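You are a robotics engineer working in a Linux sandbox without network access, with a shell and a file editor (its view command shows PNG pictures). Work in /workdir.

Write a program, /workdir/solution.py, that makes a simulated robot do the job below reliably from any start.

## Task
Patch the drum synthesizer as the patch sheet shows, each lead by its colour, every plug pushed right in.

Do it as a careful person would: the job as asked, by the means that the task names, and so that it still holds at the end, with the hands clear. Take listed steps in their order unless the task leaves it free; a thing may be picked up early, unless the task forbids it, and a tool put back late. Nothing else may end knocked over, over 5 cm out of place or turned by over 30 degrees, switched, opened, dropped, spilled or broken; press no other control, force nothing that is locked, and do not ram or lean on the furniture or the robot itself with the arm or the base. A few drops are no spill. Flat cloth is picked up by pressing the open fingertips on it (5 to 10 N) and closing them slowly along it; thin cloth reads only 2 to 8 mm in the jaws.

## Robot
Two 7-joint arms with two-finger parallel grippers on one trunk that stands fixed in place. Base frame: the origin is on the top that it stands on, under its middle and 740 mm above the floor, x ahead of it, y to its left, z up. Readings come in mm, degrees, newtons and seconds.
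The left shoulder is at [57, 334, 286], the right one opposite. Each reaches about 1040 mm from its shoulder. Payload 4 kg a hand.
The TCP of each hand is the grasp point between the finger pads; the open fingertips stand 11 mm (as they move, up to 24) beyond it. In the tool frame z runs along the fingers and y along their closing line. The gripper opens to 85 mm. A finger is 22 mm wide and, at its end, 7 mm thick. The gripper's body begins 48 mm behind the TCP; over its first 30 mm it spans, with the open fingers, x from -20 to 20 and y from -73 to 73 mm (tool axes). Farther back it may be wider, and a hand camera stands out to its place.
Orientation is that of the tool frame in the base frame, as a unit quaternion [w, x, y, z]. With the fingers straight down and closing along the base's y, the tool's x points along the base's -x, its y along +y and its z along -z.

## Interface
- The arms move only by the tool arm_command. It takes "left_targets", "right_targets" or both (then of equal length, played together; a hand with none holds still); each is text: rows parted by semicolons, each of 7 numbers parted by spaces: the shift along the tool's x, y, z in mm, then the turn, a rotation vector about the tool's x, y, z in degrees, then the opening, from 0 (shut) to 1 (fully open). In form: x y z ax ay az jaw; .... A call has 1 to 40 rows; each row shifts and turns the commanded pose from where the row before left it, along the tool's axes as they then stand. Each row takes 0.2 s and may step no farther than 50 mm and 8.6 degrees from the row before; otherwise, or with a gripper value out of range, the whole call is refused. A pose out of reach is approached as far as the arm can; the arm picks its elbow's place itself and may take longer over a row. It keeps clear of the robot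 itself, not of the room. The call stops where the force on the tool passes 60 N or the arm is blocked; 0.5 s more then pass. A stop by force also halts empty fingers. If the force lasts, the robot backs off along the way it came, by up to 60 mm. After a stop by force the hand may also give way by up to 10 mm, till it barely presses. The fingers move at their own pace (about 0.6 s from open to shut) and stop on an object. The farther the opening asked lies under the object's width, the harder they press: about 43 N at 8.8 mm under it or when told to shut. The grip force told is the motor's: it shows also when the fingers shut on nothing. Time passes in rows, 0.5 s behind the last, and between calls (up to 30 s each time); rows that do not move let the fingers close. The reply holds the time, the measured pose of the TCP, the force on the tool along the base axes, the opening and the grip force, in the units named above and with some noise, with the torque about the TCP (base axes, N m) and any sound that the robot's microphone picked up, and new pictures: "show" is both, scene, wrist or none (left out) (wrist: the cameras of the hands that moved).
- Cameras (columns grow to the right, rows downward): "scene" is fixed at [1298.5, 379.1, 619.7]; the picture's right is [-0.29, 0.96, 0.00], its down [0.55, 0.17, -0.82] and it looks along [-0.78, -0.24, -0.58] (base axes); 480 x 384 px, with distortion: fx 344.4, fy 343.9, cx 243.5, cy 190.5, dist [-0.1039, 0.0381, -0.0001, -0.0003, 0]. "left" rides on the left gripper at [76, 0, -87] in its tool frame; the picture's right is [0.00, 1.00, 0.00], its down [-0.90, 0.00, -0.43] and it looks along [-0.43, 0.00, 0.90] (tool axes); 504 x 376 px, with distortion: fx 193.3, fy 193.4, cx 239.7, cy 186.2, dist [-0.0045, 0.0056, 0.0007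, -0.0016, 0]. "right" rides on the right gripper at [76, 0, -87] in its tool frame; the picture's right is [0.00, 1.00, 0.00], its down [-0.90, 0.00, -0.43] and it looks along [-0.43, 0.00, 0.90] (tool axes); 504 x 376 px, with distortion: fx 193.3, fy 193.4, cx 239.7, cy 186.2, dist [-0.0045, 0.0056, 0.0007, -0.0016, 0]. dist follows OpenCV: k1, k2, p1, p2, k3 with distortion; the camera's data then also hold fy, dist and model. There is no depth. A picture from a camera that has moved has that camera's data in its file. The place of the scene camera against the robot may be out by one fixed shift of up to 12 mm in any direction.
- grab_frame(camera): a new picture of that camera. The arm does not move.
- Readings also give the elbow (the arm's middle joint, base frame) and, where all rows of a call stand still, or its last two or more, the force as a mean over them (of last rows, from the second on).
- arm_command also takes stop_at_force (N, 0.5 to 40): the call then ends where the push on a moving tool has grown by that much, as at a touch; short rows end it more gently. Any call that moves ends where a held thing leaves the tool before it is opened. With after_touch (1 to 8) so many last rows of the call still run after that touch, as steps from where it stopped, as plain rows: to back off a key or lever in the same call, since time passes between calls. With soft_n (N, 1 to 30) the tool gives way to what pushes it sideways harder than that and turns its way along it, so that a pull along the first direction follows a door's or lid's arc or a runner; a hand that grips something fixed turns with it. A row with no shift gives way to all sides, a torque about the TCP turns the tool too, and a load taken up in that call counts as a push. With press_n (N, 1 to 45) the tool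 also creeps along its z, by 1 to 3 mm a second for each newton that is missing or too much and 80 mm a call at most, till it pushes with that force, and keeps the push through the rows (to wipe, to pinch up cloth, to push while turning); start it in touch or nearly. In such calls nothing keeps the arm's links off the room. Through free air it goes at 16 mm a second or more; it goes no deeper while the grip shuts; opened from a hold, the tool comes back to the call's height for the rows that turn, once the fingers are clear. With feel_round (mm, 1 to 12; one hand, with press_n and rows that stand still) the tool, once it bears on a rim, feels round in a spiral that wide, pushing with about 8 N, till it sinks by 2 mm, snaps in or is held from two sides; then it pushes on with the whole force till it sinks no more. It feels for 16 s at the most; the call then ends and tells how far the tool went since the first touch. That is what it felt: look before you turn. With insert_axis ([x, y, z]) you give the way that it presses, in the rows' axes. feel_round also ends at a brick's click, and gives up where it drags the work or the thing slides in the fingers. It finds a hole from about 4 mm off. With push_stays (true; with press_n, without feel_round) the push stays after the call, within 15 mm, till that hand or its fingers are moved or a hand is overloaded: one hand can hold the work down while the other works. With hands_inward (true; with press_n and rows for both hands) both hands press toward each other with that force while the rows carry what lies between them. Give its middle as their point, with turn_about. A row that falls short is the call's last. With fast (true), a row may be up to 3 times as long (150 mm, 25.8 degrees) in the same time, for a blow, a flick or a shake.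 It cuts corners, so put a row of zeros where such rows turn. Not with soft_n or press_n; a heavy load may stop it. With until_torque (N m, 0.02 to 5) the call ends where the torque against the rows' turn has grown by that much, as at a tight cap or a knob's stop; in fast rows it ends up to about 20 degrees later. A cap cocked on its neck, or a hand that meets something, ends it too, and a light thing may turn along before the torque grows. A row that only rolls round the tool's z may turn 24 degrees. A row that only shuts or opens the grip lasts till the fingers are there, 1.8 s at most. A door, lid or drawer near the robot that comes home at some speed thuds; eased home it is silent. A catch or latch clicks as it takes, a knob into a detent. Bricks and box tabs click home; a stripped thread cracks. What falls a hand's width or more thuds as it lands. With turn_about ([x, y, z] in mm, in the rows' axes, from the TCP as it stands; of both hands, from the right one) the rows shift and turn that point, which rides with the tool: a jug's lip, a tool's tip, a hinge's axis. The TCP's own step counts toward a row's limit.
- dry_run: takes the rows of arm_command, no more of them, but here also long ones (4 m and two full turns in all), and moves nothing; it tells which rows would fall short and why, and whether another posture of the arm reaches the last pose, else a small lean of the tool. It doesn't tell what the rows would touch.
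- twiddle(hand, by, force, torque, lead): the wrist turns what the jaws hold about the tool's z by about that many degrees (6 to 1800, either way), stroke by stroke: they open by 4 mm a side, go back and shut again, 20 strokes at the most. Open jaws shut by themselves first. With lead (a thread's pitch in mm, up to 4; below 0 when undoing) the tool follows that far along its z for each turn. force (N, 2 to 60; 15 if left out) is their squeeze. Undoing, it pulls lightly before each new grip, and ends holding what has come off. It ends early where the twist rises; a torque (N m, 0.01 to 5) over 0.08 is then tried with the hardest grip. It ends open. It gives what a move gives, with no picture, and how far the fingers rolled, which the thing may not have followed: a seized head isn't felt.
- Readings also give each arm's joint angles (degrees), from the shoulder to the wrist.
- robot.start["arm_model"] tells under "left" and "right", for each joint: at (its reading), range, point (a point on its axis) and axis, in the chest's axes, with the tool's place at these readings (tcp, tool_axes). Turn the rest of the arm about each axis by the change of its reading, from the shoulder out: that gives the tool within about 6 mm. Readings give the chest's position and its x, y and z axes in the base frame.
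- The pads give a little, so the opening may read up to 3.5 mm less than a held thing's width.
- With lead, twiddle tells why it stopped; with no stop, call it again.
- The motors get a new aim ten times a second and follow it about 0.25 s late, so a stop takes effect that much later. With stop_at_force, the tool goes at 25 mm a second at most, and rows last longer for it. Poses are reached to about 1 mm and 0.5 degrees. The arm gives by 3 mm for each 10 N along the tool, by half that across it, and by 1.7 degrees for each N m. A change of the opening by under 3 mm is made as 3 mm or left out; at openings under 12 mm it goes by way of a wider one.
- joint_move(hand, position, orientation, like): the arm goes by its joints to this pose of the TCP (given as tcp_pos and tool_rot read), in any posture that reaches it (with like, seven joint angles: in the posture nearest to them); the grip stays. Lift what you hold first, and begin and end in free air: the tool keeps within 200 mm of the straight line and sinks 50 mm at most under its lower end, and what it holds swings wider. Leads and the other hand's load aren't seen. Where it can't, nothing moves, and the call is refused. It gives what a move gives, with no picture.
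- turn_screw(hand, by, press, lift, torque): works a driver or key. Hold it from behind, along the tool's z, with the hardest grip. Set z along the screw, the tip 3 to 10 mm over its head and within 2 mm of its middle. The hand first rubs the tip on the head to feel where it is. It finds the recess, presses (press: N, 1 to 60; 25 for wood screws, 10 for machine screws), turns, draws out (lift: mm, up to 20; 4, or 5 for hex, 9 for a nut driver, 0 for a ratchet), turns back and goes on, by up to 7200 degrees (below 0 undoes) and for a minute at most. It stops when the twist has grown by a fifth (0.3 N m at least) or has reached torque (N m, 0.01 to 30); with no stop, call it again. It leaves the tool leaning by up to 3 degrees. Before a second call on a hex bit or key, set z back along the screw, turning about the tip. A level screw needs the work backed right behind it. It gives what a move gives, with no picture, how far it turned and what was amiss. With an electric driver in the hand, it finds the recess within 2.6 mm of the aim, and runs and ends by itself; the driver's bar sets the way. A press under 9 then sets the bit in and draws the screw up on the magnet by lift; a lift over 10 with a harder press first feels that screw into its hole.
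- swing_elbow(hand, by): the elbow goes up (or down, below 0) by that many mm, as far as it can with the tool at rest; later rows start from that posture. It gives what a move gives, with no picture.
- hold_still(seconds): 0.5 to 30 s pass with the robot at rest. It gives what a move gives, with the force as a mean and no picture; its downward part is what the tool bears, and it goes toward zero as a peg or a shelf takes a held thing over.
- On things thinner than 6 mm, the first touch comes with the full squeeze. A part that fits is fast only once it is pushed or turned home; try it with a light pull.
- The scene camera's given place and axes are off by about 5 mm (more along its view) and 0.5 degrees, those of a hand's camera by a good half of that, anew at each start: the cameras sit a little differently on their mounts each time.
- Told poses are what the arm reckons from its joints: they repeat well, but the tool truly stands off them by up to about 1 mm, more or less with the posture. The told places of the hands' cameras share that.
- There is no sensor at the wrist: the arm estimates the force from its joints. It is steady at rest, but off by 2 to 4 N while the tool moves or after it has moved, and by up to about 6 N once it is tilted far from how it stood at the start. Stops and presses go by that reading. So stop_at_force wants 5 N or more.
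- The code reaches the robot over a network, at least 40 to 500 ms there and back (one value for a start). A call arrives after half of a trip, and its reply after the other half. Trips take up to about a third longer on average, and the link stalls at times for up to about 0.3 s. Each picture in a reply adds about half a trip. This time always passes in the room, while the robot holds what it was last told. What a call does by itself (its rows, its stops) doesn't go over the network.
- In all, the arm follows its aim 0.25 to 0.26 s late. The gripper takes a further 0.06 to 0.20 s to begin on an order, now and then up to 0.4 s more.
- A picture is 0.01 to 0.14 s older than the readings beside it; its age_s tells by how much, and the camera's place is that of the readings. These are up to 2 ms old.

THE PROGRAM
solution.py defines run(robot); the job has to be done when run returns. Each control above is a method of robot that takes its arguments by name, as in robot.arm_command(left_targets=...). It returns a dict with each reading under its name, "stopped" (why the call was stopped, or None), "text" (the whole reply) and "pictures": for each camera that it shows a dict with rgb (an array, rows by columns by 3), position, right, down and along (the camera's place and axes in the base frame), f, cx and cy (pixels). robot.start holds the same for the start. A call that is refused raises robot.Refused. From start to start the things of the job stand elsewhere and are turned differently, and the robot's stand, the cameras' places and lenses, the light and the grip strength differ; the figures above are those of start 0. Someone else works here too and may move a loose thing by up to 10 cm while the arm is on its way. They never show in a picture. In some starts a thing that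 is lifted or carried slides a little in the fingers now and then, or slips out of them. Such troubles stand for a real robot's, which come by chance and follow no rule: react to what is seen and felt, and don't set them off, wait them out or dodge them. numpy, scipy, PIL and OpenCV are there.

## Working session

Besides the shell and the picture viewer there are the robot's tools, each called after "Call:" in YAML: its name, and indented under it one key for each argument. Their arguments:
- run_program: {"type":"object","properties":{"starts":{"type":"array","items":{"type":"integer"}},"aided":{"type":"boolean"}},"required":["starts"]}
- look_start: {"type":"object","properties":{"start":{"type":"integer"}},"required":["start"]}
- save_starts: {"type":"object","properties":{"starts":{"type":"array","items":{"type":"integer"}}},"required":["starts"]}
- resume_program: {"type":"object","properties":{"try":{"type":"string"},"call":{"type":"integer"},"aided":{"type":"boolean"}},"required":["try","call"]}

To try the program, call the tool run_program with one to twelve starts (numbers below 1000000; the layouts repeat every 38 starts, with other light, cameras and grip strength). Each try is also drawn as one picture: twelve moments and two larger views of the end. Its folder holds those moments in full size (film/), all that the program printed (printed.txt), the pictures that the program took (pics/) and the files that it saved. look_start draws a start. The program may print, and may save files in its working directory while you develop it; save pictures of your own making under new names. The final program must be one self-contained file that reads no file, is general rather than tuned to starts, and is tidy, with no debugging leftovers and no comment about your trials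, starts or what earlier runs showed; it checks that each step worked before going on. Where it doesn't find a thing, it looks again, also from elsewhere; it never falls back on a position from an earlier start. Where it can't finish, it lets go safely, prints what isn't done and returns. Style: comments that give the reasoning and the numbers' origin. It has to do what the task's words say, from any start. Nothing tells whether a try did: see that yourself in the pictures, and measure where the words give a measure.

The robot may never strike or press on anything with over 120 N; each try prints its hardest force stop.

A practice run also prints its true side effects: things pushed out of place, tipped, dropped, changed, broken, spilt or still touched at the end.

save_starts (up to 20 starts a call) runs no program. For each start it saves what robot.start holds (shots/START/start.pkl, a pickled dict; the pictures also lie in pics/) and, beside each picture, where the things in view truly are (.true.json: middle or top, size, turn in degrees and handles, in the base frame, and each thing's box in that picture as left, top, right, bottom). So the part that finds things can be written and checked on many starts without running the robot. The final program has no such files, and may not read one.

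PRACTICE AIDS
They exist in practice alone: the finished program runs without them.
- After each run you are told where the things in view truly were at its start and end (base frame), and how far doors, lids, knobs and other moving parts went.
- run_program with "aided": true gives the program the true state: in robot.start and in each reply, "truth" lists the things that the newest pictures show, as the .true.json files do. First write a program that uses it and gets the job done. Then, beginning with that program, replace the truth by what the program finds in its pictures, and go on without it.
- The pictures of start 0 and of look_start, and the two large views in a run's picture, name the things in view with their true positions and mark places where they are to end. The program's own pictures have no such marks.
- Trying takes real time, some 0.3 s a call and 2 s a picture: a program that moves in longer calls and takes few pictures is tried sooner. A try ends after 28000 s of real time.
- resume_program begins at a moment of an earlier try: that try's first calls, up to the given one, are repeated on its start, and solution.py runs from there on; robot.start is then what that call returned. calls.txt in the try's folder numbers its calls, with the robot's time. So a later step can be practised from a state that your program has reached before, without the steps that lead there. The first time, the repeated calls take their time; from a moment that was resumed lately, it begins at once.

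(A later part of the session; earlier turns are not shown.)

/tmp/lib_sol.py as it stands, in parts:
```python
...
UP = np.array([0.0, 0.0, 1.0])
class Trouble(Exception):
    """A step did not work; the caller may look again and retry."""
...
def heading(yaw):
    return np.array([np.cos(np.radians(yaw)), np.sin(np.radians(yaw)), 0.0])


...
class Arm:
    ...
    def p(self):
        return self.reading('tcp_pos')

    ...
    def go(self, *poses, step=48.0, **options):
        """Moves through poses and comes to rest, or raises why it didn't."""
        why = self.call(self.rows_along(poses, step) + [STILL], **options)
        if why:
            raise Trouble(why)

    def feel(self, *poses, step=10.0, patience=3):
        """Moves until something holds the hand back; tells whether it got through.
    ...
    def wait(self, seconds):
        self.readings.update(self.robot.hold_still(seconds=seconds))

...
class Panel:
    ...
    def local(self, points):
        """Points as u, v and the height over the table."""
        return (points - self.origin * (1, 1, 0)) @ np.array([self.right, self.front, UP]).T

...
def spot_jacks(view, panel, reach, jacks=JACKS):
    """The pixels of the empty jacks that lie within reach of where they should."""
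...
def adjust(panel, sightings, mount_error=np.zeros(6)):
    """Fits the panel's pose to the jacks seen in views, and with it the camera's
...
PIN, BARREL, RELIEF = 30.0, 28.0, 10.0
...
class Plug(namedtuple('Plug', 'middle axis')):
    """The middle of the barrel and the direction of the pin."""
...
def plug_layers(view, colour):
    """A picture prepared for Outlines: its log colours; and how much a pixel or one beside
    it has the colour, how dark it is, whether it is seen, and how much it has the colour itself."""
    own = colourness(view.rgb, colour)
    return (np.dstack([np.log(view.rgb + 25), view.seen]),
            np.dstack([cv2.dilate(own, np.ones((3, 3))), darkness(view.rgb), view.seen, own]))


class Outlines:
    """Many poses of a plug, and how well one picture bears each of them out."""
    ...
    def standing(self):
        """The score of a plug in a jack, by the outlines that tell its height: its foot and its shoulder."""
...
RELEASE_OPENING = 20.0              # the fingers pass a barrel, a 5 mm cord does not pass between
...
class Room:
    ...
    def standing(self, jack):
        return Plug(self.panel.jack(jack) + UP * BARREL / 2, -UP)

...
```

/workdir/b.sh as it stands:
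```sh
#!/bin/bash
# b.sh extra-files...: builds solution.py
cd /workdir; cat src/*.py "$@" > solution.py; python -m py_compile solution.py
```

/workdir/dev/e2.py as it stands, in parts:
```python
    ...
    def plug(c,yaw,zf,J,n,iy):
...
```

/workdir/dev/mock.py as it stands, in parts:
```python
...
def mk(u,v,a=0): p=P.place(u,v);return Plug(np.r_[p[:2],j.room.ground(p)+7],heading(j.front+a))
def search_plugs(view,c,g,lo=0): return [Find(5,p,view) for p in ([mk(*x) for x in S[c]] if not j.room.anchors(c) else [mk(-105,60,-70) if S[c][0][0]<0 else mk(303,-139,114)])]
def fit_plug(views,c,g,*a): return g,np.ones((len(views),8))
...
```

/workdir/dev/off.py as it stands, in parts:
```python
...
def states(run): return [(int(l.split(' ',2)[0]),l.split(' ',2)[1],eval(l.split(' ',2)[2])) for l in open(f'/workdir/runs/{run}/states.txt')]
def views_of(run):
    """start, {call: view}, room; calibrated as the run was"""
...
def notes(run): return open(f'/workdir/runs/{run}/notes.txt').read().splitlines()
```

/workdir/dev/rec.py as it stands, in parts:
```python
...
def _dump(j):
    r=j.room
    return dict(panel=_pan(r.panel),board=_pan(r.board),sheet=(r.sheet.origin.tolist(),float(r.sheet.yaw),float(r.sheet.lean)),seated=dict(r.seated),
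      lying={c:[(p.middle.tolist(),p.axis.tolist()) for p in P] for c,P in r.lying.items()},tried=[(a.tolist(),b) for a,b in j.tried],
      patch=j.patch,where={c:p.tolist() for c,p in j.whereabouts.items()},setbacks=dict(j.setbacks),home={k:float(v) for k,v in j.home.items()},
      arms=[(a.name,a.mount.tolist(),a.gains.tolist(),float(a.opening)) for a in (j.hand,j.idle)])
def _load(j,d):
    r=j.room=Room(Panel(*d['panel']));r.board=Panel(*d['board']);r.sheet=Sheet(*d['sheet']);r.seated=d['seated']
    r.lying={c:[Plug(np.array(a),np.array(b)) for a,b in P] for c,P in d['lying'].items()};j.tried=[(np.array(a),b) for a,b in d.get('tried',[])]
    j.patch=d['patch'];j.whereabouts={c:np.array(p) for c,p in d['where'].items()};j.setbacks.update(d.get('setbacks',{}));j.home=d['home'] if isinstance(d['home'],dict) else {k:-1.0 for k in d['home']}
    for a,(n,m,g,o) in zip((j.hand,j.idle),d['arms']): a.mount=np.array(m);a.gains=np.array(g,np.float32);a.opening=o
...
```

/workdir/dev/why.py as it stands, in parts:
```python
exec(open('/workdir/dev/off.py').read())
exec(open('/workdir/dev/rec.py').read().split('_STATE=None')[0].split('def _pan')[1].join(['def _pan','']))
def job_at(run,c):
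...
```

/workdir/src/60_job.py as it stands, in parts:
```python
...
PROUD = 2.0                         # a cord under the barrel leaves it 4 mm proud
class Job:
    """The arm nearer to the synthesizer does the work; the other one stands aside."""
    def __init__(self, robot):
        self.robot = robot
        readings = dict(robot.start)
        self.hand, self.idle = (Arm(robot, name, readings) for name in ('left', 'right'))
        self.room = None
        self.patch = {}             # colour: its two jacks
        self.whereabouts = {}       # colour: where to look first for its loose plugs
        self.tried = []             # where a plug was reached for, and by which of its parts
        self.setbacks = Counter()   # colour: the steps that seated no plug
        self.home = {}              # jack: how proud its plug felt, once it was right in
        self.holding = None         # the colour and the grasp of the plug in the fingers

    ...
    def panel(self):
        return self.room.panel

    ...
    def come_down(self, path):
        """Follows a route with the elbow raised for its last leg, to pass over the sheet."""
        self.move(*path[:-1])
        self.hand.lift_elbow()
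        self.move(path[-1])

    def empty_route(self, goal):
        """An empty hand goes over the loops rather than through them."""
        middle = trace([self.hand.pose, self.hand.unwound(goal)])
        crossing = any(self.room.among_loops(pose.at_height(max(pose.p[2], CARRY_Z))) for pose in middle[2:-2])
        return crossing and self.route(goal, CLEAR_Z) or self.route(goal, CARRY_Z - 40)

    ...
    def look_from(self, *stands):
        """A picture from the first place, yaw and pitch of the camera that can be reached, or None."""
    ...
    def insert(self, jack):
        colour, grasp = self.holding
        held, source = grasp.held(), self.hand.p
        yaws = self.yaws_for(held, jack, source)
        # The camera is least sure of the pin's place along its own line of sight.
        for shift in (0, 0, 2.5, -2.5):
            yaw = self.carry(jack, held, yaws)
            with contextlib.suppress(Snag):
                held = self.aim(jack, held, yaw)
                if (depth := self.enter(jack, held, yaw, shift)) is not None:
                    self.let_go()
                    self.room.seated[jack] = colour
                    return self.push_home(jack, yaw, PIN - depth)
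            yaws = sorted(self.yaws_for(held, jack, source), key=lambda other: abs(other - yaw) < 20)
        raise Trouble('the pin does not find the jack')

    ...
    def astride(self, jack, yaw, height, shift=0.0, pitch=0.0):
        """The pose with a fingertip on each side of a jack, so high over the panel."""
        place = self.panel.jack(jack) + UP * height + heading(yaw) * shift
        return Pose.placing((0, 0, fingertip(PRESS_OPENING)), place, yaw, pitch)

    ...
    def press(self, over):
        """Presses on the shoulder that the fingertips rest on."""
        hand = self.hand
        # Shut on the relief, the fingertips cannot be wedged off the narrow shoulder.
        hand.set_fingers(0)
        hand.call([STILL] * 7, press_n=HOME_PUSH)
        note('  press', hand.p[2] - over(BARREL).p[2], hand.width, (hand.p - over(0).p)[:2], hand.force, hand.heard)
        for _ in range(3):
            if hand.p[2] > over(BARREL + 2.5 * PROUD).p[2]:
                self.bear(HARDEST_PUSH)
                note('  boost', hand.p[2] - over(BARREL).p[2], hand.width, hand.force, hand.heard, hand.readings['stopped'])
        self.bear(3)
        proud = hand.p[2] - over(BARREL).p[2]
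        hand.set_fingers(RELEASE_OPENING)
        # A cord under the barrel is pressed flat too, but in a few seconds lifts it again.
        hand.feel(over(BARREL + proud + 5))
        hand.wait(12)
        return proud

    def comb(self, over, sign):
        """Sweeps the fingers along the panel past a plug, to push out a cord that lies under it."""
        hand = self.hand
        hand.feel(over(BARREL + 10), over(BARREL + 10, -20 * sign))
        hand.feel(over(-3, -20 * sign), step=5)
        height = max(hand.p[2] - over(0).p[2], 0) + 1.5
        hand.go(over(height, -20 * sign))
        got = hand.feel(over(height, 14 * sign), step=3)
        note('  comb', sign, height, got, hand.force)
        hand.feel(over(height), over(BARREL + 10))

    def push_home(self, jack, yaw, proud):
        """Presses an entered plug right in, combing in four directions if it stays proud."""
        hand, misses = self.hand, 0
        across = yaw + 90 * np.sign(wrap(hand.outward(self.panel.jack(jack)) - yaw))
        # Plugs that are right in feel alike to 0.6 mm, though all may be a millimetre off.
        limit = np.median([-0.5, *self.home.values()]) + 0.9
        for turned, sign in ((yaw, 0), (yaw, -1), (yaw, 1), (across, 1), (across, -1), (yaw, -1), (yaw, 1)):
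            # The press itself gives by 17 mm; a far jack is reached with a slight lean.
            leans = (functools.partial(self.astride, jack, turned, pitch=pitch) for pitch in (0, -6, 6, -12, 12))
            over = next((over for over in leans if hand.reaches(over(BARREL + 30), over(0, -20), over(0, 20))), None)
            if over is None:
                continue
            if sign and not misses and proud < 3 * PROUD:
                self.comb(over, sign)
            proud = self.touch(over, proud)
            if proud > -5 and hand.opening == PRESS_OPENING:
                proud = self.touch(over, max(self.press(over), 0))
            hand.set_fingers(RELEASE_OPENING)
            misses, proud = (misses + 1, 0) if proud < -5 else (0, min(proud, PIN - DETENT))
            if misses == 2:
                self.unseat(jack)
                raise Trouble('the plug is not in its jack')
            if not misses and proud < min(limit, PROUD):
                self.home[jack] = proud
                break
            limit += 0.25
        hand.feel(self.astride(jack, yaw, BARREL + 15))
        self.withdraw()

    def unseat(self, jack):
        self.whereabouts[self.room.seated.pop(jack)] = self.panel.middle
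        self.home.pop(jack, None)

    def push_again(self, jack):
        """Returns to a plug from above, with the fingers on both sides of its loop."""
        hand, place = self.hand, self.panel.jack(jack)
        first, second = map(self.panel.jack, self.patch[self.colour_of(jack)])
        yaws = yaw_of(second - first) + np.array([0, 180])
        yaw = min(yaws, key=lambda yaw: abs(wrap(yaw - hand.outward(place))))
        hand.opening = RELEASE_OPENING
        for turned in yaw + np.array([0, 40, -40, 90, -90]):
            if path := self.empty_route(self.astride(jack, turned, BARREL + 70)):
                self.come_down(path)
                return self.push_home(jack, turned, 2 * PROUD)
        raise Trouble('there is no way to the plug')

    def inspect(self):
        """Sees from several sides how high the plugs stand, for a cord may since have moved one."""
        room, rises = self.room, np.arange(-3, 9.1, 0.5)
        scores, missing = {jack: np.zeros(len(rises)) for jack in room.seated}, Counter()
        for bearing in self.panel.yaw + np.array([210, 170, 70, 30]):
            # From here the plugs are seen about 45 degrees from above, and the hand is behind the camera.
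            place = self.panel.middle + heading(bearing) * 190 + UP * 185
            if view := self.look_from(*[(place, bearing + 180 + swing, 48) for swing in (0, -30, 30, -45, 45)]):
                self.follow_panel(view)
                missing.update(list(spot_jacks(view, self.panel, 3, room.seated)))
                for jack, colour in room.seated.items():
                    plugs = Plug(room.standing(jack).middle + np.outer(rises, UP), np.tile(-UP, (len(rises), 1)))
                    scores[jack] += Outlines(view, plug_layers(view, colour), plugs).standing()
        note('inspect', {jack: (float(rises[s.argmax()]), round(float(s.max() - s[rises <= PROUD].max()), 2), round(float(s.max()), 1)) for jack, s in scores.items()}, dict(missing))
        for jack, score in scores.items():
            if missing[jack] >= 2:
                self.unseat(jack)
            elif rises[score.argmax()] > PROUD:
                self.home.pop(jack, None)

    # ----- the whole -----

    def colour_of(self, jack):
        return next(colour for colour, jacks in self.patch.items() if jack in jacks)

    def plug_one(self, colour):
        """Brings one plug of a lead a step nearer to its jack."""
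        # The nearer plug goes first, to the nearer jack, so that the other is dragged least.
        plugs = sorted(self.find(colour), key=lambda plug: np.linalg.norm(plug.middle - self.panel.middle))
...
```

```bash
cd /workdir; python - <<'E'
def sub(path,old,new):
    s=open(path).read(); assert s.count(old)==1,(path,old[:60],s.count(old))
    open(path,'w').write(s.replace(old,new))
def between(path,a,b,new):
    s=open(path).read();i=s.index(a);j=s.index(b,i) if b else len(s)
    open(path,'w').write(s[:i]+new+s[j:])
J='src/60_job.py'
between(J,'    def comb(','    def push_home(','''    def comb(self, over, sign):
        """Sweeps the fingers along the panel past a plug, to push out a cord that lies under it."""
        hand = self.hand
        hand.feel(over(BARREL + 10))
        for start in -sign * np.array([20, 13, 32]):
            # Fingers that have come down on another cord would pass over this one.
            hand.feel(over(hand.p[2] - over(0).p[2], start))
            hand.feel(over(-3, start), step=5)
            height = max(hand.p[2] - over(0).p[2], 0)
            note('  land', start, height)
            if height < 1.8 or abs(start) == 32:
                break
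            hand.go(over(height + 8, start))
        hand.go(over(height + 1.5, start))
        got = hand.feel(over(height + 1.5, 14 * sign), step=3)
        note('  comb', sign, height, got, hand.force)
        hand.feel(over(height + 1.5), over(BARREL + 10))

''')
between(J,'    def push_again(','    # ----- the whole','''    def push_again(self, jack):
        """Returns to a plug from above, turned as when it was entered if that can be."""
        self.hand.opening = RELEASE_OPENING
        for yaw in self.entry_yaws[jack] + np.array([0, 180, 45, -45, 90, -90]):
            if path := self.empty_route(self.astride(jack, yaw, BARREL + 70)):
                self.come_down(path)
                return self.push_home(jack, yaw, 2 * PROUD)
        raise Trouble('there is no way to the plug')

    def inspect(self):
        """Sees from several sides how high the plugs stand, for a cord may since have moved one."""
        room, views, rises = self.room, [], np.arange(-3, 9.1, 0.5)
        # A cord that was pressed flat can take two minutes to lift a plug.
        self.hand.wait(30)
        self.hand.wait(30)
        for bearing in self.panel.yaw + np.array([210, 170, 70, 30]):
            # From here the plugs are seen about 45 degrees from above, and the hand is behind the camera.
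            place = self.panel.middle + heading(bearing) * 190 + UP * 185
            with contextlib.suppress(Snag):
                if view := self.look_from(*[(place, bearing + 180 + swing, 48) for swing in (0, -30, 30, -45, 45)]):
                    views.append(view)
        if not any(map(self.follow_panel, views)):
            raise Trouble('the jacks are hidden')
        sightings = [(view, jacks) for view in views if (jacks := spot_jacks(view, self.panel, 4))]
        room.panel = adjust(self.panel, sightings)[0]
        for jack, colour in list(room.seated.items()):
            plugs = Plug(room.standing(jack).middle + np.outer(rises, UP), np.tile(-UP, (len(rises), 1)))
            score = sum(Outlines(view, plug_layers(view, colour), plugs).standing() for view in views)
            note('  inspect', jack, len(views), rises[score.argmax()], score.max() - score[rises <= PROUD].max(), score.max(), sum(jack in jacks for _, jacks in sightings))
            if sum(jack in jacks for _, jacks in sightings) >= 2:
                self.unseat(jack)
            elif rises[score.argmax()] > PROUD:
                self.home.pop(jack, None)

''')
sub(J,"self.room.seated[jack] = colour\n","self.room.seated[jack], self.entry_yaws[jack] = colour, yaw\n")
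sub(J,"        self.home = {}  ","        self.entry_yaws = {}        # jack: the turn of the hand that entered its plug\n        self.home = {}  ")
sub(J,"        for _ in range(3):\n            while colour","        for _ in range(5):\n            while colour")
s=open('dev/rec.py').read()
s=s.replace("setbacks=dict(j.setbacks),","setbacks=dict(j.setbacks),yaws={k:float(v) for k,v in j.entry_yaws.items()},").replace("j.patch=d['patch'];","j.patch=d['patch'];j.entry_yaws=d.get('yaws',{k:-140.0 for k in d['seated']});")
open('dev/rec.py','w').write(s)
E
cat > /tmp/i2.py <<'E'
exec(open('/workdir/dev/off.py').read())
def note(*a): print(*[np.round(x,2) if isinstance(x,(float,np.floating)) else x for x in a])
run='023_start4';st,B,room=views_of(run);S=states(run)
for calls in ((5,10,21),(165,172,178),(345,350,357,363)):
    j=Job.__new__(Job);j.room=copy.deepcopy(room);j.room.seated=dict(S[0][2]['seated']);j.home={k:0 for k in j.room.seated};j.whereabouts={}
    class H: wait=lambda s,t:0
    j.hand=H();it=iter(calls);j.look_from=lambda *a:B.get(next(it,None))
    j.inspect();print(room.panel.local(j.panel.origin),j.panel.yaw-room.panel.yaw)
E
python /tmp/i2.py | awk '{printf "%s | ", $0} /^\[/{print ""}' | sed 's/  inspect //g'
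```

```text
  follow 4 False [ 0.3 -0.5] -0.13 0.09 | (1, 2) 3 0.5 0.0 3.11 0 | (2, 0) 3 0.5 0.0 1.86 0 | (2, 1) 3 -2.5 0.0 2.31 0 | (3, 1) 3 4.0 0.25 3.09 0 | (1, 1) 3 0.0 0.0 3.39 0 | (3, 0) 3 -3.0 0.0 1.45 0 | (2, 2) 3 0.0 0.0 3.16 0 | (3, 3) 3 3.0 0.16 3.41 0 | (1, 0) 3 0.5 0.0 3.61 0 | (0, 0) 3 0.5 0.0 3.7 0 | (2, 3) 3 -0.5 0.0 3.85 0 | (0, 1) 3 0.0 0.0 3.89 0 | [ 0.6 -0.4 61. ] -0.10027256801853923 | 
  follow 4 False [ 0.7 -0.3] 0.02 0.05 | (1, 2) 3 0.5 0.0 2.91 0 | (2, 0) 3 0.0 0.0 2.26 0 | (2, 1) 3 1.5 0.0 1.97 0 | (3, 1) 3 4.0 0.35 3.01 0 | (1, 1) 3 0.0 0.0 3.3 0 | (3, 0) 3 0.0 0.0 2.55 0 | (2, 2) 3 0.5 0.0 2.76 0 | (3, 3) 3 0.5 0.0 3.48 0 | (1, 0) 3 0.5 0.0 3.88 0 | (0, 0) 3 0.5 0.0 3.82 0 | (2, 3) 3 0.0 0.0 3.69 0 | (0, 1) 3 0.0 0.0 4.07 0 | [ 0.6  0.8 61. ] 0.0006270750540480208 | 
  follow 4 False [1.1 1.2] -0.3 0.1 | (1, 2) 4 0.5 0.0 4.01 0 | (2, 0) 4 0.0 0.0 2.66 0 | (2, 1) 4 -2.5 0.0 2.89 0 | (3, 1) 4 0.0 0.0 3.67 0 | (1, 1) 4 0.0 0.0 4.25 0 | (3, 0) 4 -0.5 0.0 3.31 0 | (2, 2) 4 0.0 0.0 3.78 0 | (3, 3) 4 0.0 0.0 4.72 0 | (1, 0) 4 0.5 0.0 4.84 0 | (0, 0) 4 0.5 0.0 4.76 0 | (2, 3) 4 0.0 0.0 5.2 0 | (0, 1) 4 0.0 0.0 5.37 0 | [ 1.3  1.3 61. ] -0.26139917974707316 | 
```

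```bash
cd /workdir; sed -i "s/^j.follow_panel=.*/j.follow_panel=lambda *a:True;adjust=lambda p,s:(p,0,0)/; s/mk(-105,60,-70) if/mk(-135,60,-70) if/" dev/mock.py; timeout 500 python dev/mock.py > /tmp/mock.txt 2>&1; tail -2 /tmp/mock.txt | cut -c1-250; ./b.sh dev/rec.py
```

```text
  unfolded [570.  105.7 400. ] [20.  0.  0.  0.  0.  0.  0.]
12 1369.6491252888952 []
```

Call:
run_program:
  starts: [1,7,10,28,31,2,3,5,6,8]
  aided: true

```text
start 1: the program ran to its end; ended at 1984 s after 845 calls; force stops 2, the hardest at 60 N; side effects: none; picture: runs/024_start1/film.png
truly, at the start (base frame, mm): synth lead middle [565.0, 473.0, 4.0]; synth lead plug middle [664.0, 346.0, 7.0], turned 43.0 degrees; synth lead plug middle [656.0, 421.0, 11.0], turned 43.0 degrees; synth lead middle [437.0, 59.0, 14.0]; synth lead plug middle [537.0, -60.0, 18.0], turned 46.0 degrees; synth lead plug middle [530.0, -1.0, 18.0], turned 46.0 degrees; synth lead middle [333.0, -49.0, 14.0]; synth lead plug middle [433.0, -168.0, 18.0], turned 46.0 degrees; synth lead plug middle [426.0, -109.0, 18.0], turned 46.0 degrees; synth lead middle [385.0, 5.0, 14.0]; synth lead plug middle [485.0, -114.0, 18.0], turned 46.0 degrees; synth lead plug middle [478.0, -55.0, 18.0], turned 46.0 degrees; synth lead middle [681.0, 442.0, 3.0]; synth lead plug middle [813.0, 367.0, 7.0], turned 69.0 degrees; synth lead plug middle [792.0, 417.0, 7.0], turned 67.0 degrees; synth lead middle [281.0, -103.0, 14.0]
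truly, at the end (base frame, mm): synth lead middle [464.0, 179.0, 142.0]; synth lead plug middle [550.0, 178.0, 65.0], turned -51.0 degrees; synth lead plug middle [511.0, 138.0, 65.0], turned -151.0 degrees; synth lead middle [673.0, 184.0, 89.0]; synth lead plug middle [589.0, 219.0, 65.0], turned -73.0 degrees; synth lead plug middle [617.0, 115.0, 65.0], turned -75.0 degrees; synth lead middle [573.0, 229.0, 97.0]; synth lead plug middle [628.0, 259.0, 65.0], turned -90.0 degrees; synth lead plug middle [584.0, 146.0, 65.0], turned -50.0 degrees; synth lead middle [627.0, 263.0, 98.0]; synth lead plug middle [661.0, 227.0, 65.0], turned -117.0 degrees; synth lead plug middle [622.0, 187.0, 65.0], turned -37.0 degrees; synth lead middle [613.0, 169.0, 112.0]; synth lead plug middle [689.0, 123.0, 65.0], turned -39.0 degrees; synth lead plug middle [545.0, 106.0, 65.0], turned 159.0 degrees; synth lead middle [652.0, 218.0, 110.0]
1 troubles; Every lead is patched. ; real 3774 cpu 53

start 7: the program ran to its end; ended at 1607 s after 735 calls; force stops 0; side effects: none; picture: runs/024_start7/film.png
truly, at the start (base frame, mm): synth lead middle [566.0, 545.0, 3.0]; synth lead plug middle [630.0, 404.0, 7.0], turned 31.0 degrees; synth lead plug middle [639.0, 463.0, 7.0], turned 31.0 degrees; synth lead middle [410.0, 33.0, 14.0]; synth lead plug middle [506.0, -89.0, 18.0], turned 45.0 degrees; synth lead plug middle [501.0, -30.0, 18.0], turned 44.0 degrees; synth lead middle [303.0, -72.0, 14.0]; synth lead plug middle [399.0, -194.0, 18.0], turned 45.0 degrees; synth lead plug middle [394.0, -135.0, 18.0], turned 44.0 degrees; synth lead middle [357.0, -20.0, 14.0]; synth lead plug middle [453.0, -142.0, 18.0], turned 45.0 degrees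; synth lead plug middle [447.0, -82.0, 18.0], turned 44.0 degrees; synth lead middle [668.0, 554.0, 3.0]; synth lead plug middle [726.0, 410.0, 7.0], turned 28.0 degrees; synth lead plug middle [737.0, 468.0, 7.0], turned 28.0 degrees; synth lead middle [250.0, -124.0, 14.0]
truly, at the end (base frame, mm): synth lead middle [484.0, 82.0, 80.0]; synth lead plug middle [527.0, 149.0, 65.0], turned -53.0 degrees; synth lead plug middle [487.0, 110.0, 65.0], turned -62.0 degrees; synth lead middle [652.0, 150.0, 92.0]; synth lead plug middle [567.0, 188.0, 65.0], turned -90.0 degrees; synth lead plug middle [592.0, 83.0, 65.0], turned -64.0 degrees; synth lead middle [567.0, 211.0, 97.0]; synth lead plug middle [607.0, 227.0, 65.0], turned -93.0 degrees; synth lead plug middle [559.0, 116.0, 65.0], turned -49.0 degrees; synth lead middle [619.0, 225.0, 107.0]; synth lead plug middle [639.0, 194.0, 65.0], turned -150.0 degrees; synth lead plug middle [599.0, 155.0, 65.0], turned -46.0 degrees; synth lead middle [580.0, 125.0, 112.0]; synth lead plug middle [664.0, 89.0, 65.0], turned -59.0 degrees; synth lead plug middle [519.0, 77.0, 65.0], turned 164.0 degrees; synth lead middle [633.0, 185.0, 120.0]
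1 troubles; Every lead is patched. ; real 3339 cpu 48

start 10: the program ran to its end; ended at 1523 s after 753 calls; force stops 3, the hardest at 70 N; side effects: none; picture: runs/024_start10/film.png
truly, at the start (base frame, mm): synth lead middle [592.0, 485.0, 4.0]; synth lead plug middle [670.0, 352.0, 7.0], turned 33.0 degrees; synth lead plug middle [687.0, 423.0, 7.0], turned 45.0 degrees; synth lead middle [431.0, 62.0, 14.0]; synth lead plug middle [526.0, -60.0, 18.0], turned 44.0 degrees; synth lead plug middle [521.0, -1.0, 18.0], turned 44.0 degrees; synth lead middle [323.0, -42.0, 14.0]; synth lead plug middle [418.0, -165.0, 18.0], turned 44.0 degrees; synth lead plug middle [413.0, -105.0, 18.0], turned 44.0 degrees; synth lead middle [377.0, 10.0, 14.0]; synth lead plug middle [472.0, -112.0, 18.0], turned 44.0 degrees; synth lead plug middle [467.0, -53.0, 18.0], turned 44.0 degrees; synth lead middle [691.0, 415.0, 4.0]; synth lead plug middle [828.0, 351.0, 7.0], turned 72.0 degrees; synth lead plug middle [803.0, 398.0, 7.0], turned 73.0 degrees; synth lead middle [269.0, -94.0, 14.0]
truly, at the end (base frame, mm): synth lead middle [511.0, 215.0, 78.0]; synth lead plug middle [548.0, 178.0, 65.0], turned -57.0 degrees; synth lead plug middle [508.0, 139.0, 65.0], turned -85.0 degrees; synth lead middle [670.0, 179.0, 87.0]; synth lead plug middle [589.0, 217.0, 65.0], turned -80.0 degrees; synth lead plug middle [612.0, 111.0, 65.0], turned -71.0 degrees; synth lead middle [571.0, 234.0, 92.0]; synth lead plug middle [629.0, 255.0, 65.0], turned -75.0 degrees; synth lead plug middle [580.0, 145.0, 65.0], turned -45.0 degrees; synth lead middle [613.0, 252.0, 99.0]; synth lead plug middle [661.0, 222.0, 65.0], turned -128.0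 degrees; synth lead plug middle [621.0, 184.0, 65.0], turned -32.0 degrees; synth lead middle [568.0, 147.0, 110.0]; synth lead plug middle [684.0, 117.0, 65.0], turned -5.0 degrees; synth lead plug middle [540.0, 106.0, 65.0], turned -159.0 degrees; synth lead middle [660.0, 217.0, 124.0]
0 troubles; Every lead is patched. ; real 3372 cpu 47

start 28: the program ran to its end; ended at 1794 s after 857 calls; force stops 3, the hardest at 60 N; side effects: none; picture: runs/024_start28/film.png
truly, at the start (base frame, mm): synth lead middle [498.0, 495.0, 4.0]; synth lead plug middle [631.0, 412.0, 7.0], turned 64.0 degrees; synth lead plug middle [601.0, 465.0, 7.0], turned 62.0 degrees; synth lead middle [444.0, 58.0, 14.0]; synth lead plug middle [538.0, -65.0, 18.0], turned 44.0 degrees; synth lead plug middle [533.0, -5.0, 18.0], turned 44.0 degrees; synth lead middle [335.0, -45.0, 14.0]; synth lead plug middle [430.0, -169.0, 18.0], turned 44.0 degrees; synth lead plug middle [425.0, -109.0, 18.0], turned 44.0 degrees; synth lead middle [390.0, 6.0, 14.0]; synth lead plug middle [484.0, -117.0, 18.0], turned 44.0 degrees; synth lead plug middle [479.0, -57.0, 18.0], turned 44.0 degrees; synth lead middle [604.0, 460.0, 3.0]; synth lead plug middle [743.0, 391.0, 7.0], turned 69.0 degrees; synth lead plug middle [712.0, 443.0, 7.0], turned 69.0 degrees; synth lead middle [281.0, -97.0, 14.0]
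truly, at the end (base frame, mm): synth lead middle [508.0, 112.0, 76.0]; synth lead plug middle [563.0, 172.0, 65.0], turned -24.0 degrees; synth lead plug middle [522.0, 134.0, 65.0], turned -51.0 degrees; synth lead middle [687.0, 172.0, 90.0]; synth lead plug middle [604.0, 211.0, 65.0], turned -80.0 degrees; synth lead plug middle [626.0, 106.0, 65.0], turned -74.0 degrees; synth lead middle [590.0, 228.0, 94.0]; synth lead plug middle [644.0, 250.0, 65.0], turned -82.0 degrees; synth lead plug middle [595.0, 139.0, 65.0], turned -52.0 degrees; synth lead middle [610.0, 232.0, 83.0]; synth lead plug middle [635.0, 178.0, 65.0], turned -34.0 degrees; synth lead plug middle [676.0, 216.0, 65.0], turned 160.0 degrees; synth lead middle [605.0, 125.0, 113.0]; synth lead plug middle [699.0, 111.0, 65.0], turned -57.0 degrees; synth lead plug middle [554.0, 100.0, 65.0], turned -147.0 degrees; synth lead middle [688.0, 213.0, 100.0]
0 troubles; Every lead is patched. ; real 3819 cpu 50

start 31: the program ran to its end; ended at 2176 s after 885 calls; force stops 4, the hardest at 64 N; side effects: none; picture: runs/024_start31/film.png
truly, at the start (base frame, mm): synth lead middle [543.0, 544.0, 3.0]; synth lead plug middle [623.0, 411.0, 7.0], turned 37.0 degrees; synth lead plug middle [625.0, 471.0, 7.0], turned 37.0 degrees; synth lead middle [448.0, 65.0, 14.0]; synth lead plug middle [550.0, -52.0, 18.0], turned 47.0 degrees; synth lead plug middle [542.0, 7.0, 18.0], turned 47.0 degrees; synth lead middle [346.0, -45.0, 14.0]; synth lead plug middle [448.0, -162.0, 18.0], turned 47.0 degrees; synth lead plug middle [440.0, -103.0, 18.0], turned 47.0 degrees; synth lead middle [397.0, 10.0, 14.0]; synth lead plug middle [499.0, -107.0, 18.0], turned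 47.0 degrees; synth lead plug middle [491.0, -48.0, 18.0], turned 47.0 degrees; synth lead middle [699.0, 560.0, 1.0]; synth lead plug middle [726.0, 407.0, 7.0], turned 16.0 degrees; synth lead plug middle [750.0, 462.0, 7.0], turned 16.0 degrees; synth lead middle [295.0, -100.0, 14.0]
truly, at the end (base frame, mm): synth lead middle [502.0, 138.0, 81.0]; synth lead plug middle [560.0, 186.0, 65.0], turned -47.0 degrees; synth lead plug middle [522.0, 145.0, 65.0], turned -39.0 degrees; synth lead middle [680.0, 201.0, 88.0]; synth lead plug middle [598.0, 227.0, 65.0], turned -68.0 degrees; synth lead plug middle [628.0, 124.0, 65.0], turned -72.0 degrees; synth lead middle [586.0, 244.0, 94.0]; synth lead plug middle [637.0, 268.0, 65.0], turned -80.0 degrees; synth lead plug middle [594.0, 155.0, 65.0], turned -43.0 degrees; synth lead middle [620.0, 261.0, 91.0]; synth lead plug middle [670.0, 237.0, 65.0], turned -121.0 degrees; synth lead plug middle [632.0, 196.0, 65.0], turned -41.0 degrees; synth lead middle [588.0, 166.0, 113.0]; synth lead plug middle [699.0, 133.0, 65.0], turned -41.0 degrees; synth lead plug middle [556.0, 114.0, 65.0], turned -175.0 degrees; synth lead middle [661.0, 223.0, 112.0]
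1 troubles; Every lead is patched. ; real 4394 cpu 47

start 2: the program ran to its end; ended at 1867 s after 956 calls; force stops 3, the hardest at 70 N; side effects: none; picture: runs/024_start2/film.png
truly, at the start (base frame, mm): synth lead middle [540.0, 452.0, 3.0]; synth lead plug middle [664.0, 359.0, 7.0], turned 59.0 degrees; synth lead plug middle [644.0, 415.0, 7.0], turned 59.0 degrees; synth lead middle [419.0, 29.0, 14.0]; synth lead plug middle [520.0, -88.0, 18.0], turned 47.0 degrees; synth lead plug middle [512.0, -29.0, 18.0], turned 47.0 degrees; synth lead middle [317.0, -80.0, 14.0]; synth lead plug middle [418.0, -198.0, 18.0], turned 47.0 degrees; synth lead plug middle [410.0, -139.0, 18.0], turned 47.0 degrees; synth lead middle [368.0, -26.0, 14.0]; synth lead plug middle [469.0, -143.0, 18.0], turned 47.0 degrees; synth lead plug middle [461.0, -84.0, 18.0], turned 47.0 degrees; synth lead middle [588.0, 544.0, 3.0]; synth lead plug middle [703.0, 439.0, 7.0], turned 54.0 degrees; synth lead plug middle [688.0, 497.0, 7.0], turned 54.0 degrees; synth lead middle [265.0, -135.0, 14.0]
truly, at the end (base frame, mm): synth lead middle [492.0, 79.0, 81.0]; synth lead plug middle [532.0, 150.0, 65.0], turned -48.0 degrees; synth lead plug middle [494.0, 109.0, 65.0], turned -57.0 degrees; synth lead middle [651.0, 169.0, 89.0]; synth lead plug middle [570.0, 191.0, 65.0], turned -86.0 degrees; synth lead plug middle [599.0, 87.0, 65.0], turned -63.0 degrees; synth lead middle [566.0, 199.0, 99.0]; synth lead plug middle [608.0, 232.0, 65.0], turned -74.0 degrees; synth lead plug middle [565.0, 118.0, 65.0], turned -51.0 degrees; synth lead middle [609.0, 233.0, 101.0]; synth lead plug middle [642.0, 200.0, 65.0], turned -105.0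 degrees; synth lead plug middle [604.0, 159.0, 65.0], turned -39.0 degrees; synth lead middle [595.0, 137.0, 112.0]; synth lead plug middle [671.0, 97.0, 65.0], turned -41.0 degrees; synth lead plug middle [527.0, 77.0, 65.0], turned 179.0 degrees; synth lead middle [636.0, 183.0, 113.0]
1 troubles; Every lead is patched. ; real 3982 cpu 56

start 3: the program ran to its end; ended at 1832 s after 768 calls; force stops 3, the hardest at 60 N; side effects: none; picture: runs/024_start3/film.png
truly, at the start (base frame, mm): synth lead middle [523.0, 461.0, 3.0]; synth lead plug middle [647.0, 367.0, 7.0], turned 59.0 degrees; synth lead plug middle [627.0, 423.0, 7.0], turned 59.0 degrees; synth lead middle [426.0, 53.0, 14.0]; synth lead plug middle [524.0, -66.0, 18.0], turned 46.0 degrees; synth lead plug middle [518.0, -7.0, 18.0], turned 46.0 degrees; synth lead middle [321.0, -54.0, 14.0]; synth lead plug middle [419.0, -174.0, 18.0], turned 46.0 degrees; synth lead plug middle [413.0, -115.0, 18.0], turned 46.0 degrees; synth lead middle [373.0, 0.0, 14.0]; synth lead plug middle [472.0, -120.0, 18.0], turned 46.0 degrees; synth lead plug middle [465.0, -61.0, 18.0], turned 46.0 degrees; synth lead middle [592.0, 531.0, 3.0]; synth lead plug middle [723.0, 448.0, 7.0], turned 64.0 degrees; synth lead plug middle [699.0, 502.0, 7.0], turned 64.0 degrees; synth lead middle [268.0, -108.0, 14.0]
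truly, at the end (base frame, mm): synth lead middle [455.0, 184.0, 129.0]; synth lead plug middle [541.0, 171.0, 65.0], turned -53.0 degrees; synth lead plug middle [501.0, 131.0, 65.0], turned -89.0 degrees; synth lead middle [664.0, 176.0, 88.0]; synth lead plug middle [580.0, 211.0, 65.0], turned -78.0 degrees; synth lead plug middle [606.0, 107.0, 65.0], turned -75.0 degrees; synth lead middle [570.0, 227.0, 96.0]; synth lead plug middle [619.0, 251.0, 65.0], turned -101.0 degrees; synth lead plug middle [574.0, 139.0, 65.0], turned -50.0 degrees; synth lead middle [595.0, 243.0, 89.0]; synth lead plug middle [652.0, 219.0, 65.0], turned -116.0 degrees; synth lead plug middle [613.0, 179.0, 65.0], turned -38.0 degrees; synth lead middle [566.0, 152.0, 118.0]; synth lead plug middle [678.0, 115.0, 65.0], turned -52.0 degrees; synth lead plug middle [534.0, 99.0, 65.0], turned 150.0 degrees; synth lead middle [659.0, 217.0, 110.0]
0 troubles; Every lead is patched. ; real 3716 cpu 49

start 5: the program ran to its end; ended at 1531 s after 767 calls; force stops 2, the hardest at 69 N; side effects: none; picture: runs/024_start5/film.png
truly, at the start (base frame, mm): synth lead middle [521.0, 453.0, 3.0]; synth lead plug middle [644.0, 359.0, 7.0], turned 59.0 degrees; synth lead plug middle [624.0, 415.0, 7.0], turned 59.0 degrees; synth lead middle [423.0, 40.0, 14.0]; synth lead plug middle [515.0, -86.0, 18.0], turned 42.0 degrees; synth lead plug middle [512.0, -26.0, 18.0], turned 42.0 degrees; synth lead middle [312.0, -61.0, 14.0]; synth lead plug middle [404.0, -187.0, 18.0], turned 42.0 degrees; synth lead plug middle [401.0, -127.0, 18.0], turned 42.0 degrees; synth lead middle [368.0, -11.0, 14.0]; synth lead plug middle [459.0, -136.0, 18.0],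 turned 42.0 degrees; synth lead plug middle [456.0, -77.0, 18.0], turned 42.0 degrees; synth lead middle [593.0, 591.0, 3.0]; synth lead plug middle [697.0, 475.0, 7.0], turned 48.0 degrees; synth lead plug middle [688.0, 534.0, 7.0], turned 48.0 degrees; synth lead middle [257.0, -112.0, 14.0]
truly, at the end (base frame, mm): synth lead middle [458.0, 161.0, 113.0]; synth lead plug middle [545.0, 151.0, 65.0], turned -49.0 degrees; synth lead plug middle [503.0, 113.0, 65.0], turned -172.0 degrees; synth lead middle [655.0, 175.0, 91.0]; synth lead plug middle [586.0, 189.0, 65.0], turned -30.0 degrees; synth lead plug middle [607.0, 83.0, 65.0], turned -72.0 degrees; synth lead middle [581.0, 202.0, 99.0]; synth lead plug middle [628.0, 226.0, 65.0], turned -113.0 degrees; synth lead plug middle [576.0, 117.0, 65.0], turned -55.0 degrees; synth lead middle [613.0, 226.0, 99.0]; synth lead plug middle [659.0, 192.0, 65.0], turned -132.0 degrees; synth lead plug middle [617.0, 155.0, 65.0], turned -45.0 degrees; synth lead middle [573.0, 126.0, 114.0]; synth lead plug middle [679.0, 86.0, 65.0], turned -52.0 degrees; synth lead plug middle [535.0, 79.0, 65.0], turned -178.0 degrees; synth lead middle [658.0, 187.0, 119.0]
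0 troubles; Every lead is patched. ; real 3243 cpu 48

start 6: the program ran to its end; ended at 1551 s after 1052 calls; force stops 2, the hardest at 60 N; side effects: none; picture: runs/024_start6/film.png
truly, at the start (base frame, mm): synth lead middle [548.0, 500.0, 3.0]; synth lead plug middle [648.0, 382.0, 7.0], turned 46.0 degrees; synth lead plug middle [641.0, 441.0, 7.0], turned 46.0 degrees; synth lead middle [446.0, 72.0, 14.0]; synth lead plug middle [539.0, -52.0, 18.0], turned 44.0 degrees; synth lead plug middle [535.0, 8.0, 18.0], turned 43.0 degrees; synth lead middle [337.0, -31.0, 14.0]; synth lead plug middle [430.0, -155.0, 18.0], turned 44.0 degrees; synth lead plug middle [426.0, -95.0, 18.0], turned 43.0 degrees; synth lead middle [391.0, 21.0, 14.0]; synth lead plug middle [485.0, -103.0, 18.0], turned 44.0 degrees; synth lead plug middle [481.0, -44.0, 18.0], turned 43.0 degrees; synth lead middle [605.0, 560.0, 3.0]; synth lead plug middle [712.0, 448.0, 7.0], turned 50.0 degrees; synth lead plug middle [702.0, 507.0, 7.0], turned 50.0 degrees; synth lead middle [282.0, -82.0, 14.0]
truly, at the end (base frame, mm): synth lead middle [498.0, 200.0, 77.0]; synth lead plug middle [564.0, 186.0, 65.0], turned -45.0 degrees; synth lead plug middle [524.0, 148.0, 65.0], turned 120.0 degrees; synth lead middle [686.0, 187.0, 89.0]; synth lead plug middle [605.0, 225.0, 65.0], turned -83.0 degrees; synth lead plug middle [628.0, 119.0, 65.0], turned -72.0 degrees; synth lead middle [593.0, 242.0, 95.0]; synth lead plug middle [646.0, 263.0, 65.0], turned -85.0 degrees; synth lead plug middle [596.0, 153.0, 65.0], turned -51.0 degrees; synth lead middle [629.0, 260.0, 98.0]; synth lead plug middle [677.0, 230.0, 65.0], turned -117.0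 degrees; synth lead plug middle [637.0, 192.0, 65.0], turned -40.0 degrees; synth lead middle [595.0, 139.0, 107.0]; synth lead plug middle [700.0, 125.0, 65.0], turned -47.0 degrees; synth lead plug middle [555.0, 114.0, 65.0], turned -158.0 degrees; synth lead middle [670.0, 219.0, 121.0]
1 troubles; Every lead is patched. ; real 3406 cpu 67

start 8: the program ran to its end; ended at 2400 s after 1099 calls; force stops 3, the hardest at 63 N; side effects: none; picture: runs/024_start8/film.png
truly, at the start (base frame, mm): synth lead middle [591.0, 468.0, 3.0]; synth lead plug middle [683.0, 343.0, 7.0], turned 42.0 degrees; synth lead plug middle [680.0, 402.0, 7.0], turned 42.0 degrees; synth lead middle [420.0, 34.0, 14.0]; synth lead plug middle [518.0, -86.0, 18.0], turned 45.0 degrees; synth lead plug middle [512.0, -27.0, 18.0], turned 45.0 degrees; synth lead middle [314.0, -72.0, 14.0]; synth lead plug middle [412.0, -193.0, 18.0], turned 45.0 degrees; synth lead plug middle [406.0, -134.0, 18.0], turned 45.0 degrees; synth lead middle [368.0, -19.0, 14.0]; synth lead plug middle [465.0, -140.0, 18.0], turned 45.0 degrees; synth lead plug middle [459.0, -80.0, 18.0], turned 45.0 degrees; synth lead middle [615.0, 569.0, 3.0]; synth lead plug middle [712.0, 448.0, 7.0], turned 45.0 degrees; synth lead plug middle [706.0, 507.0, 7.0], turned 45.0 degrees; synth lead middle [262.0, -126.0, 14.0]
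truly, at the end (base frame, mm): synth lead middle [457.0, 143.0, 87.0]; synth lead plug middle [537.0, 151.0, 65.0], turned -56.0 degrees; synth lead plug middle [497.0, 111.0, 65.0], turned -76.0 degrees; synth lead middle [658.0, 161.0, 85.0]; synth lead plug middle [576.0, 191.0, 65.0], turned -89.0 degrees; synth lead plug middle [602.0, 86.0, 65.0], turned -64.0 degrees; synth lead middle [569.0, 163.0, 94.0]; synth lead plug middle [569.0, 119.0, 65.0], turned -74.0 degrees; synth lead plug middle [616.0, 230.0, 65.0], turned 175.0 degrees; synth lead middle [586.0, 214.0, 98.0]; synth lead plug middle [648.0, 198.0, 65.0], turned -112.0 degrees; synth lead plug middle [609.0, 158.0, 65.0], turned -37.0 degrees; synth lead middle [600.0, 150.0, 117.0]; synth lead plug middle [674.0, 94.0, 65.0], turned -55.0 degrees; synth lead plug middle [530.0, 79.0, 65.0], turned 176.0 degrees; synth lead middle [643.0, 172.0, 116.0]
1 troubles; Every lead is patched. ; real 4944 cpu 60
```

```bash
cd /workdir; for r in 1 7 10 28 31 2 3 5 6 8; do echo "== $r"; python - $r <<'E'
import sys,re
N=[l for l in open(f'/workdir/runs/024_start{sys.argv[1]}/notes.txt').read().splitlines() if l.startswith('#')]
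out=[];cur=''
for l in N:
    w=l.split()
    k=w[2]
    if k=='entry': cur+=' E%s%s:%s'%(w[3][1],w[4][0],re.search(r'(-?[\d.]+) *\]',l).group(1))
    elif k=='touch': cur+=' '+w[3][:-1]
    elif k=='comb': cur+=' C%s(%s)'%(w[3],w[4][:-1])
    elif k=='boost': cur+=' B'
    elif k=='TROUBLE': cur+=' !!'+' '.join(w[3:])[:50]+'@'+w[0]
    elif k=='lay': cur+=' LAY'
    elif k=='hooked': cur+=' HOOK'
    elif k=='unfolded': cur+=' UNF'
    elif k=='===' : cur+=' |' if w[3]=='step' else '\n   INS'
    elif k=='inspect':
        if float(w[6])>1.2 or float(w[6])<-1.6: cur+=' %s%s/%s=%s(%s)'%(w[3][1],w[4][0],w[5],w[6][:-1],w[7])
print(cur)
E
done
```

```text
== 1
 | E12:-21.2 6.8 -0.5 | E20:-18.2 11.4 -0.3 | E21:-18.1 10.4 -0.3 | E31:-22.5 6.3 3.9 C-1(0.4) 3.8 -0.5 | E11:-18.3 10.0 -0.3 | E30:-17.9 11.6 0.1 | E22:-18.2 10.4 0.3 | E33:-18.4 10.0 -0.4 | E10:-27.7 2.3 -0.2 | LAY | E00:-17.2 10.6 B -0.7 | E23:-16.3 11.9 B -0.4 | !!white the hand did not get down@#672 UNF | LAY | E01:-17.6 11.5 0.0
   INS 31/4=-3.0(0.00) 11/4=3.5(0.05) 30/4=-3.0(0.00) 22/4=1.5(0.00) UNF -0.5 -0.7
   INS 31/4=-2.5(0.00) UNF
== 7
 | E12:-17.5 11.0 B -0.9 | E20:-23.8 5.1 -0.7 | E21:-18.7 10.0 -0.7 | E31:-18.6 10.0 B -0.8 | E11:-19.4 9.2 -0.5 | E30:-17.7 11.4 B -0.6 | E22:-19.3 9.7 -0.9 | E33:-17.5 10.8 B -0.9 | E10:-18.5 10.6 B -0.7 | E00:-18.9 9.5 -1.0 | E23:-18.8 10.5 B -1.0 | !!white there is no room for the hand@#619 UNF | LAY | E01:-23.3 5.7 -1.0
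   INS UNF
== 10
 | E12:-16.7 10.5 B -1.1 | E20:-23.5 4.8 -1.2 | E21:-18.4 9.4 -1.0 | E31:-17.5 10.7 B 0.0 C-1() 2.1 -1.0 | E11:-18.3 9.5 -1.1 | E30:-19.7 9.1 -0.8 | E22:-17. 11.1 B 1.0 C-1() 1.3 -0.6 | E33:-18.4 9.4 B -1.3 | E10:-19.3 10.0 -1.0 | LAY | E00:-18.2 10.3 -1.2 | E23:-23.8 3.4 -1.4 | E01:-11.1 E01:-19.8 10.2 -1.3
   INS 20/4=2.0(0.00) 21/4=1.5(0.00) 31/4=-2.5(0.00) 30/4=-3.0(0.00) 10/4=1.5(0.00) 00/4=2.0(0.00) UNF
== 28
 | E12:-18.6 9.0 -1.0 | E20:-25.5 4.2 -1.3 | E21:-19.1 9.1 -0.8 | E31:-18.4 9.7 B -1.1 | E11:-18.5 10.5 -1.1 | E30:-16.9 10.6 B -1.2 | E22:-18.4 9.7 -1.2 | E33:-28.3 -1.3 -1.3 | LAY | E10:-18.1 10.7 B -1.3 | E00:-17.4 10.9 B -1.2 | E23:-19.2 8.5 -1.2 | E01:-10. E01:-17.9 9.5 B -1.0
   INS 21/4=-3.0(0.00) 31/4=2.5(0.05) UNF 9.1 B B B 9.9 8.0 B B B 7.9 7.9 B B B 7.7 9.1 B B B -0.2
   INS 21/4=-3.0(0.00) UNF
== 31
 | E12:-29.2 -1.1 -0.8 | E20:-18.6 11.0 -0.8 | E21:-17.4 11.3 B -0.7 | E31:-17.9 10.2 B -0.8 | E11:-18. 10.7 -0.6 | E30:-17.2 10.8 B -0.1 | E22:-18.1 10.7 B 0.7 C-1() 0.2 -0.4 | E33:-17.2 10.4 B 2.2 C-1(3.7) 2.5 2.5 C1() 2.8 3.3 C1(0.0) 3.9 3.2 C-1() 4.2 -0.8 | E10:-17.9 10.6 -0.6 | E00:-18.7 10.7 B -0.5 | E23:-17.1 10.4 B -1.1 | E01:-17.2 11.0 B -0.8
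   INS 21/4=1.5(0.00) 31/4=-3.0(0.00) 30/4=2.5(0.02) UNF -0.6 -0.2
   INS !!left hand out of reach, approached as far as the a@#868 UNF UNF
== 2
 | E12:-17.7 10.9 B -0.7 | E20:-29. -0.1 -0.4 | E21:-18.6 10.1 -0.5 | E31:-18.9 9.6 2.6 C-1(0.2) 3.0 -0.6 | E11:-17.5 10.6 -0.3 | E30:-18.2 11.0 B 0.0 | E22:-17. 11.2 B 3.8 C-1(0.2) 0.2 0.0 | E33:-18.6 9.9 B 3.6 C-1(3.9) 3.8 3.4 C1(0.0) 4.0 4.1 C1(0.1) 3.9 4.3 C-1(0.2) 4.4 -0.3 | E10:-18.5 10.5 B -0.6 | E00:-18.1 10.5 -0.6 | !!white the hand did not get down@#793 UNF | E23:-18.3 10.9 B 0.0 | E01:-18.5 10.3 0.0
   INS 20/4=-2.5(0.00) UNF
== 3
 | E12:-18.5 10.3 B -0.6 | E20:-20.1 8.4 -0.3 | E21:-18.8 10.2 B -0.5 | E31:-18.4 9.9 B 1.4 C-1() 2.8 -1.0 | E11:-28.8 -0.2 -0.1 | E30:-18.2 10.6 -0.2 | E22:-17.3 11.3 B B -0.7 | E33:-18.2 10.7 B B 1.4 C-1() 4.1 -0.3 | E10:-18.9 10.3 B -0.5 | LAY | E00:-29.4 -0.5 -0.4 HOOK | E23:-18.8 10.1 B -0.3 | E01:-19.1 11.3 -0.7
   INS 20/4=2.0(0.00) 31/4=-3.0(0.00) 30/4=-3.0(0.00) UNF
== 5
 | E12:-17.1 12.2 B 0.9 C-1(1.0) 0.9 1.2 C1(0.9) 0.7 0.8 | E20:-19.6 11.2 -0.2 | E21:-18.8 11.9 B 0.3 | E31:-18.7 11.0 B 0.1 | E11:-19.5 11.3 B 0.4 | E30:-18.4 11.6 B -0.1 | E22:-18.5 15.3 B 0.7 | E33:-18.2 11.2 B 0.6 | E10:-24.1 8.7 0.3 | LAY | E00:-19.3 11.1 B 0.8 | E23:-23.3 8.6 B 1.0 | E01:-18. 10.9 0.7
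   INS 31/4=-3.0(0.00) UNF
== 6
 | E12:-17.3 10.2 -1.0 | E20:-17.9 10.9 B -0.9 | E21:-18.4 9.8 -0.9 | E31:-18.9 9.7 B 3.3 C-1() 3.3 -0.9 | E11:-19.7 8.8 -0.8 | E30:-18.3 10.7 B -1.0 | E22:-17.6 14.0 B 2.6 C-1() 1.7 -0.7 | E33:-18.4 9.5 -0.8 | E10:-17.8 10.8 B -1.1 | !!red there is no free place to lay the plug@#696 UNF | LAY | E00:-22.6 6.7 -0.4 | E23:-11.4 E23:-18.6 10.1 B -0.8 | E01:-17. 13.6 B -1.1
   INS UNF
== 8
 | E12:-17.8 10.5 B -0.9 | E20:-20.5 9.6 -1.0 | E21:-18.8 9.8 -0.7 | E31:-18.5 9.8 B 1.3 C-1() 1.0 -0.8 | E11:-18.1 10.4 -0.7 | E30:-19.3 11.1 B -0.7 | E22:-17.4 10.7 B -0.8 | E33:-16. 11.6 B B 2.7 C-1(3.8) 2.8 2.5 C1() 2.8 2.5 C1() 4.0 3.3 C-1() 4.6 -0.7 | E10:-18.8 10.3 3.2 C-1() 3.1 2.3 C1() 2.8 2.9 C1() 3.2 -0.5 | E00:-17.7 10.1 -0.6 | !!white the plug is not in the fingers@#862 UNF | E23:-26.6 3.3 -0.7 | E01:-14.5 14.0 B 4.6 C-1() 6.9 3.8 C1() 4.0 3.6 C1(0.7) -0.3 0.1
   INS UNF
```

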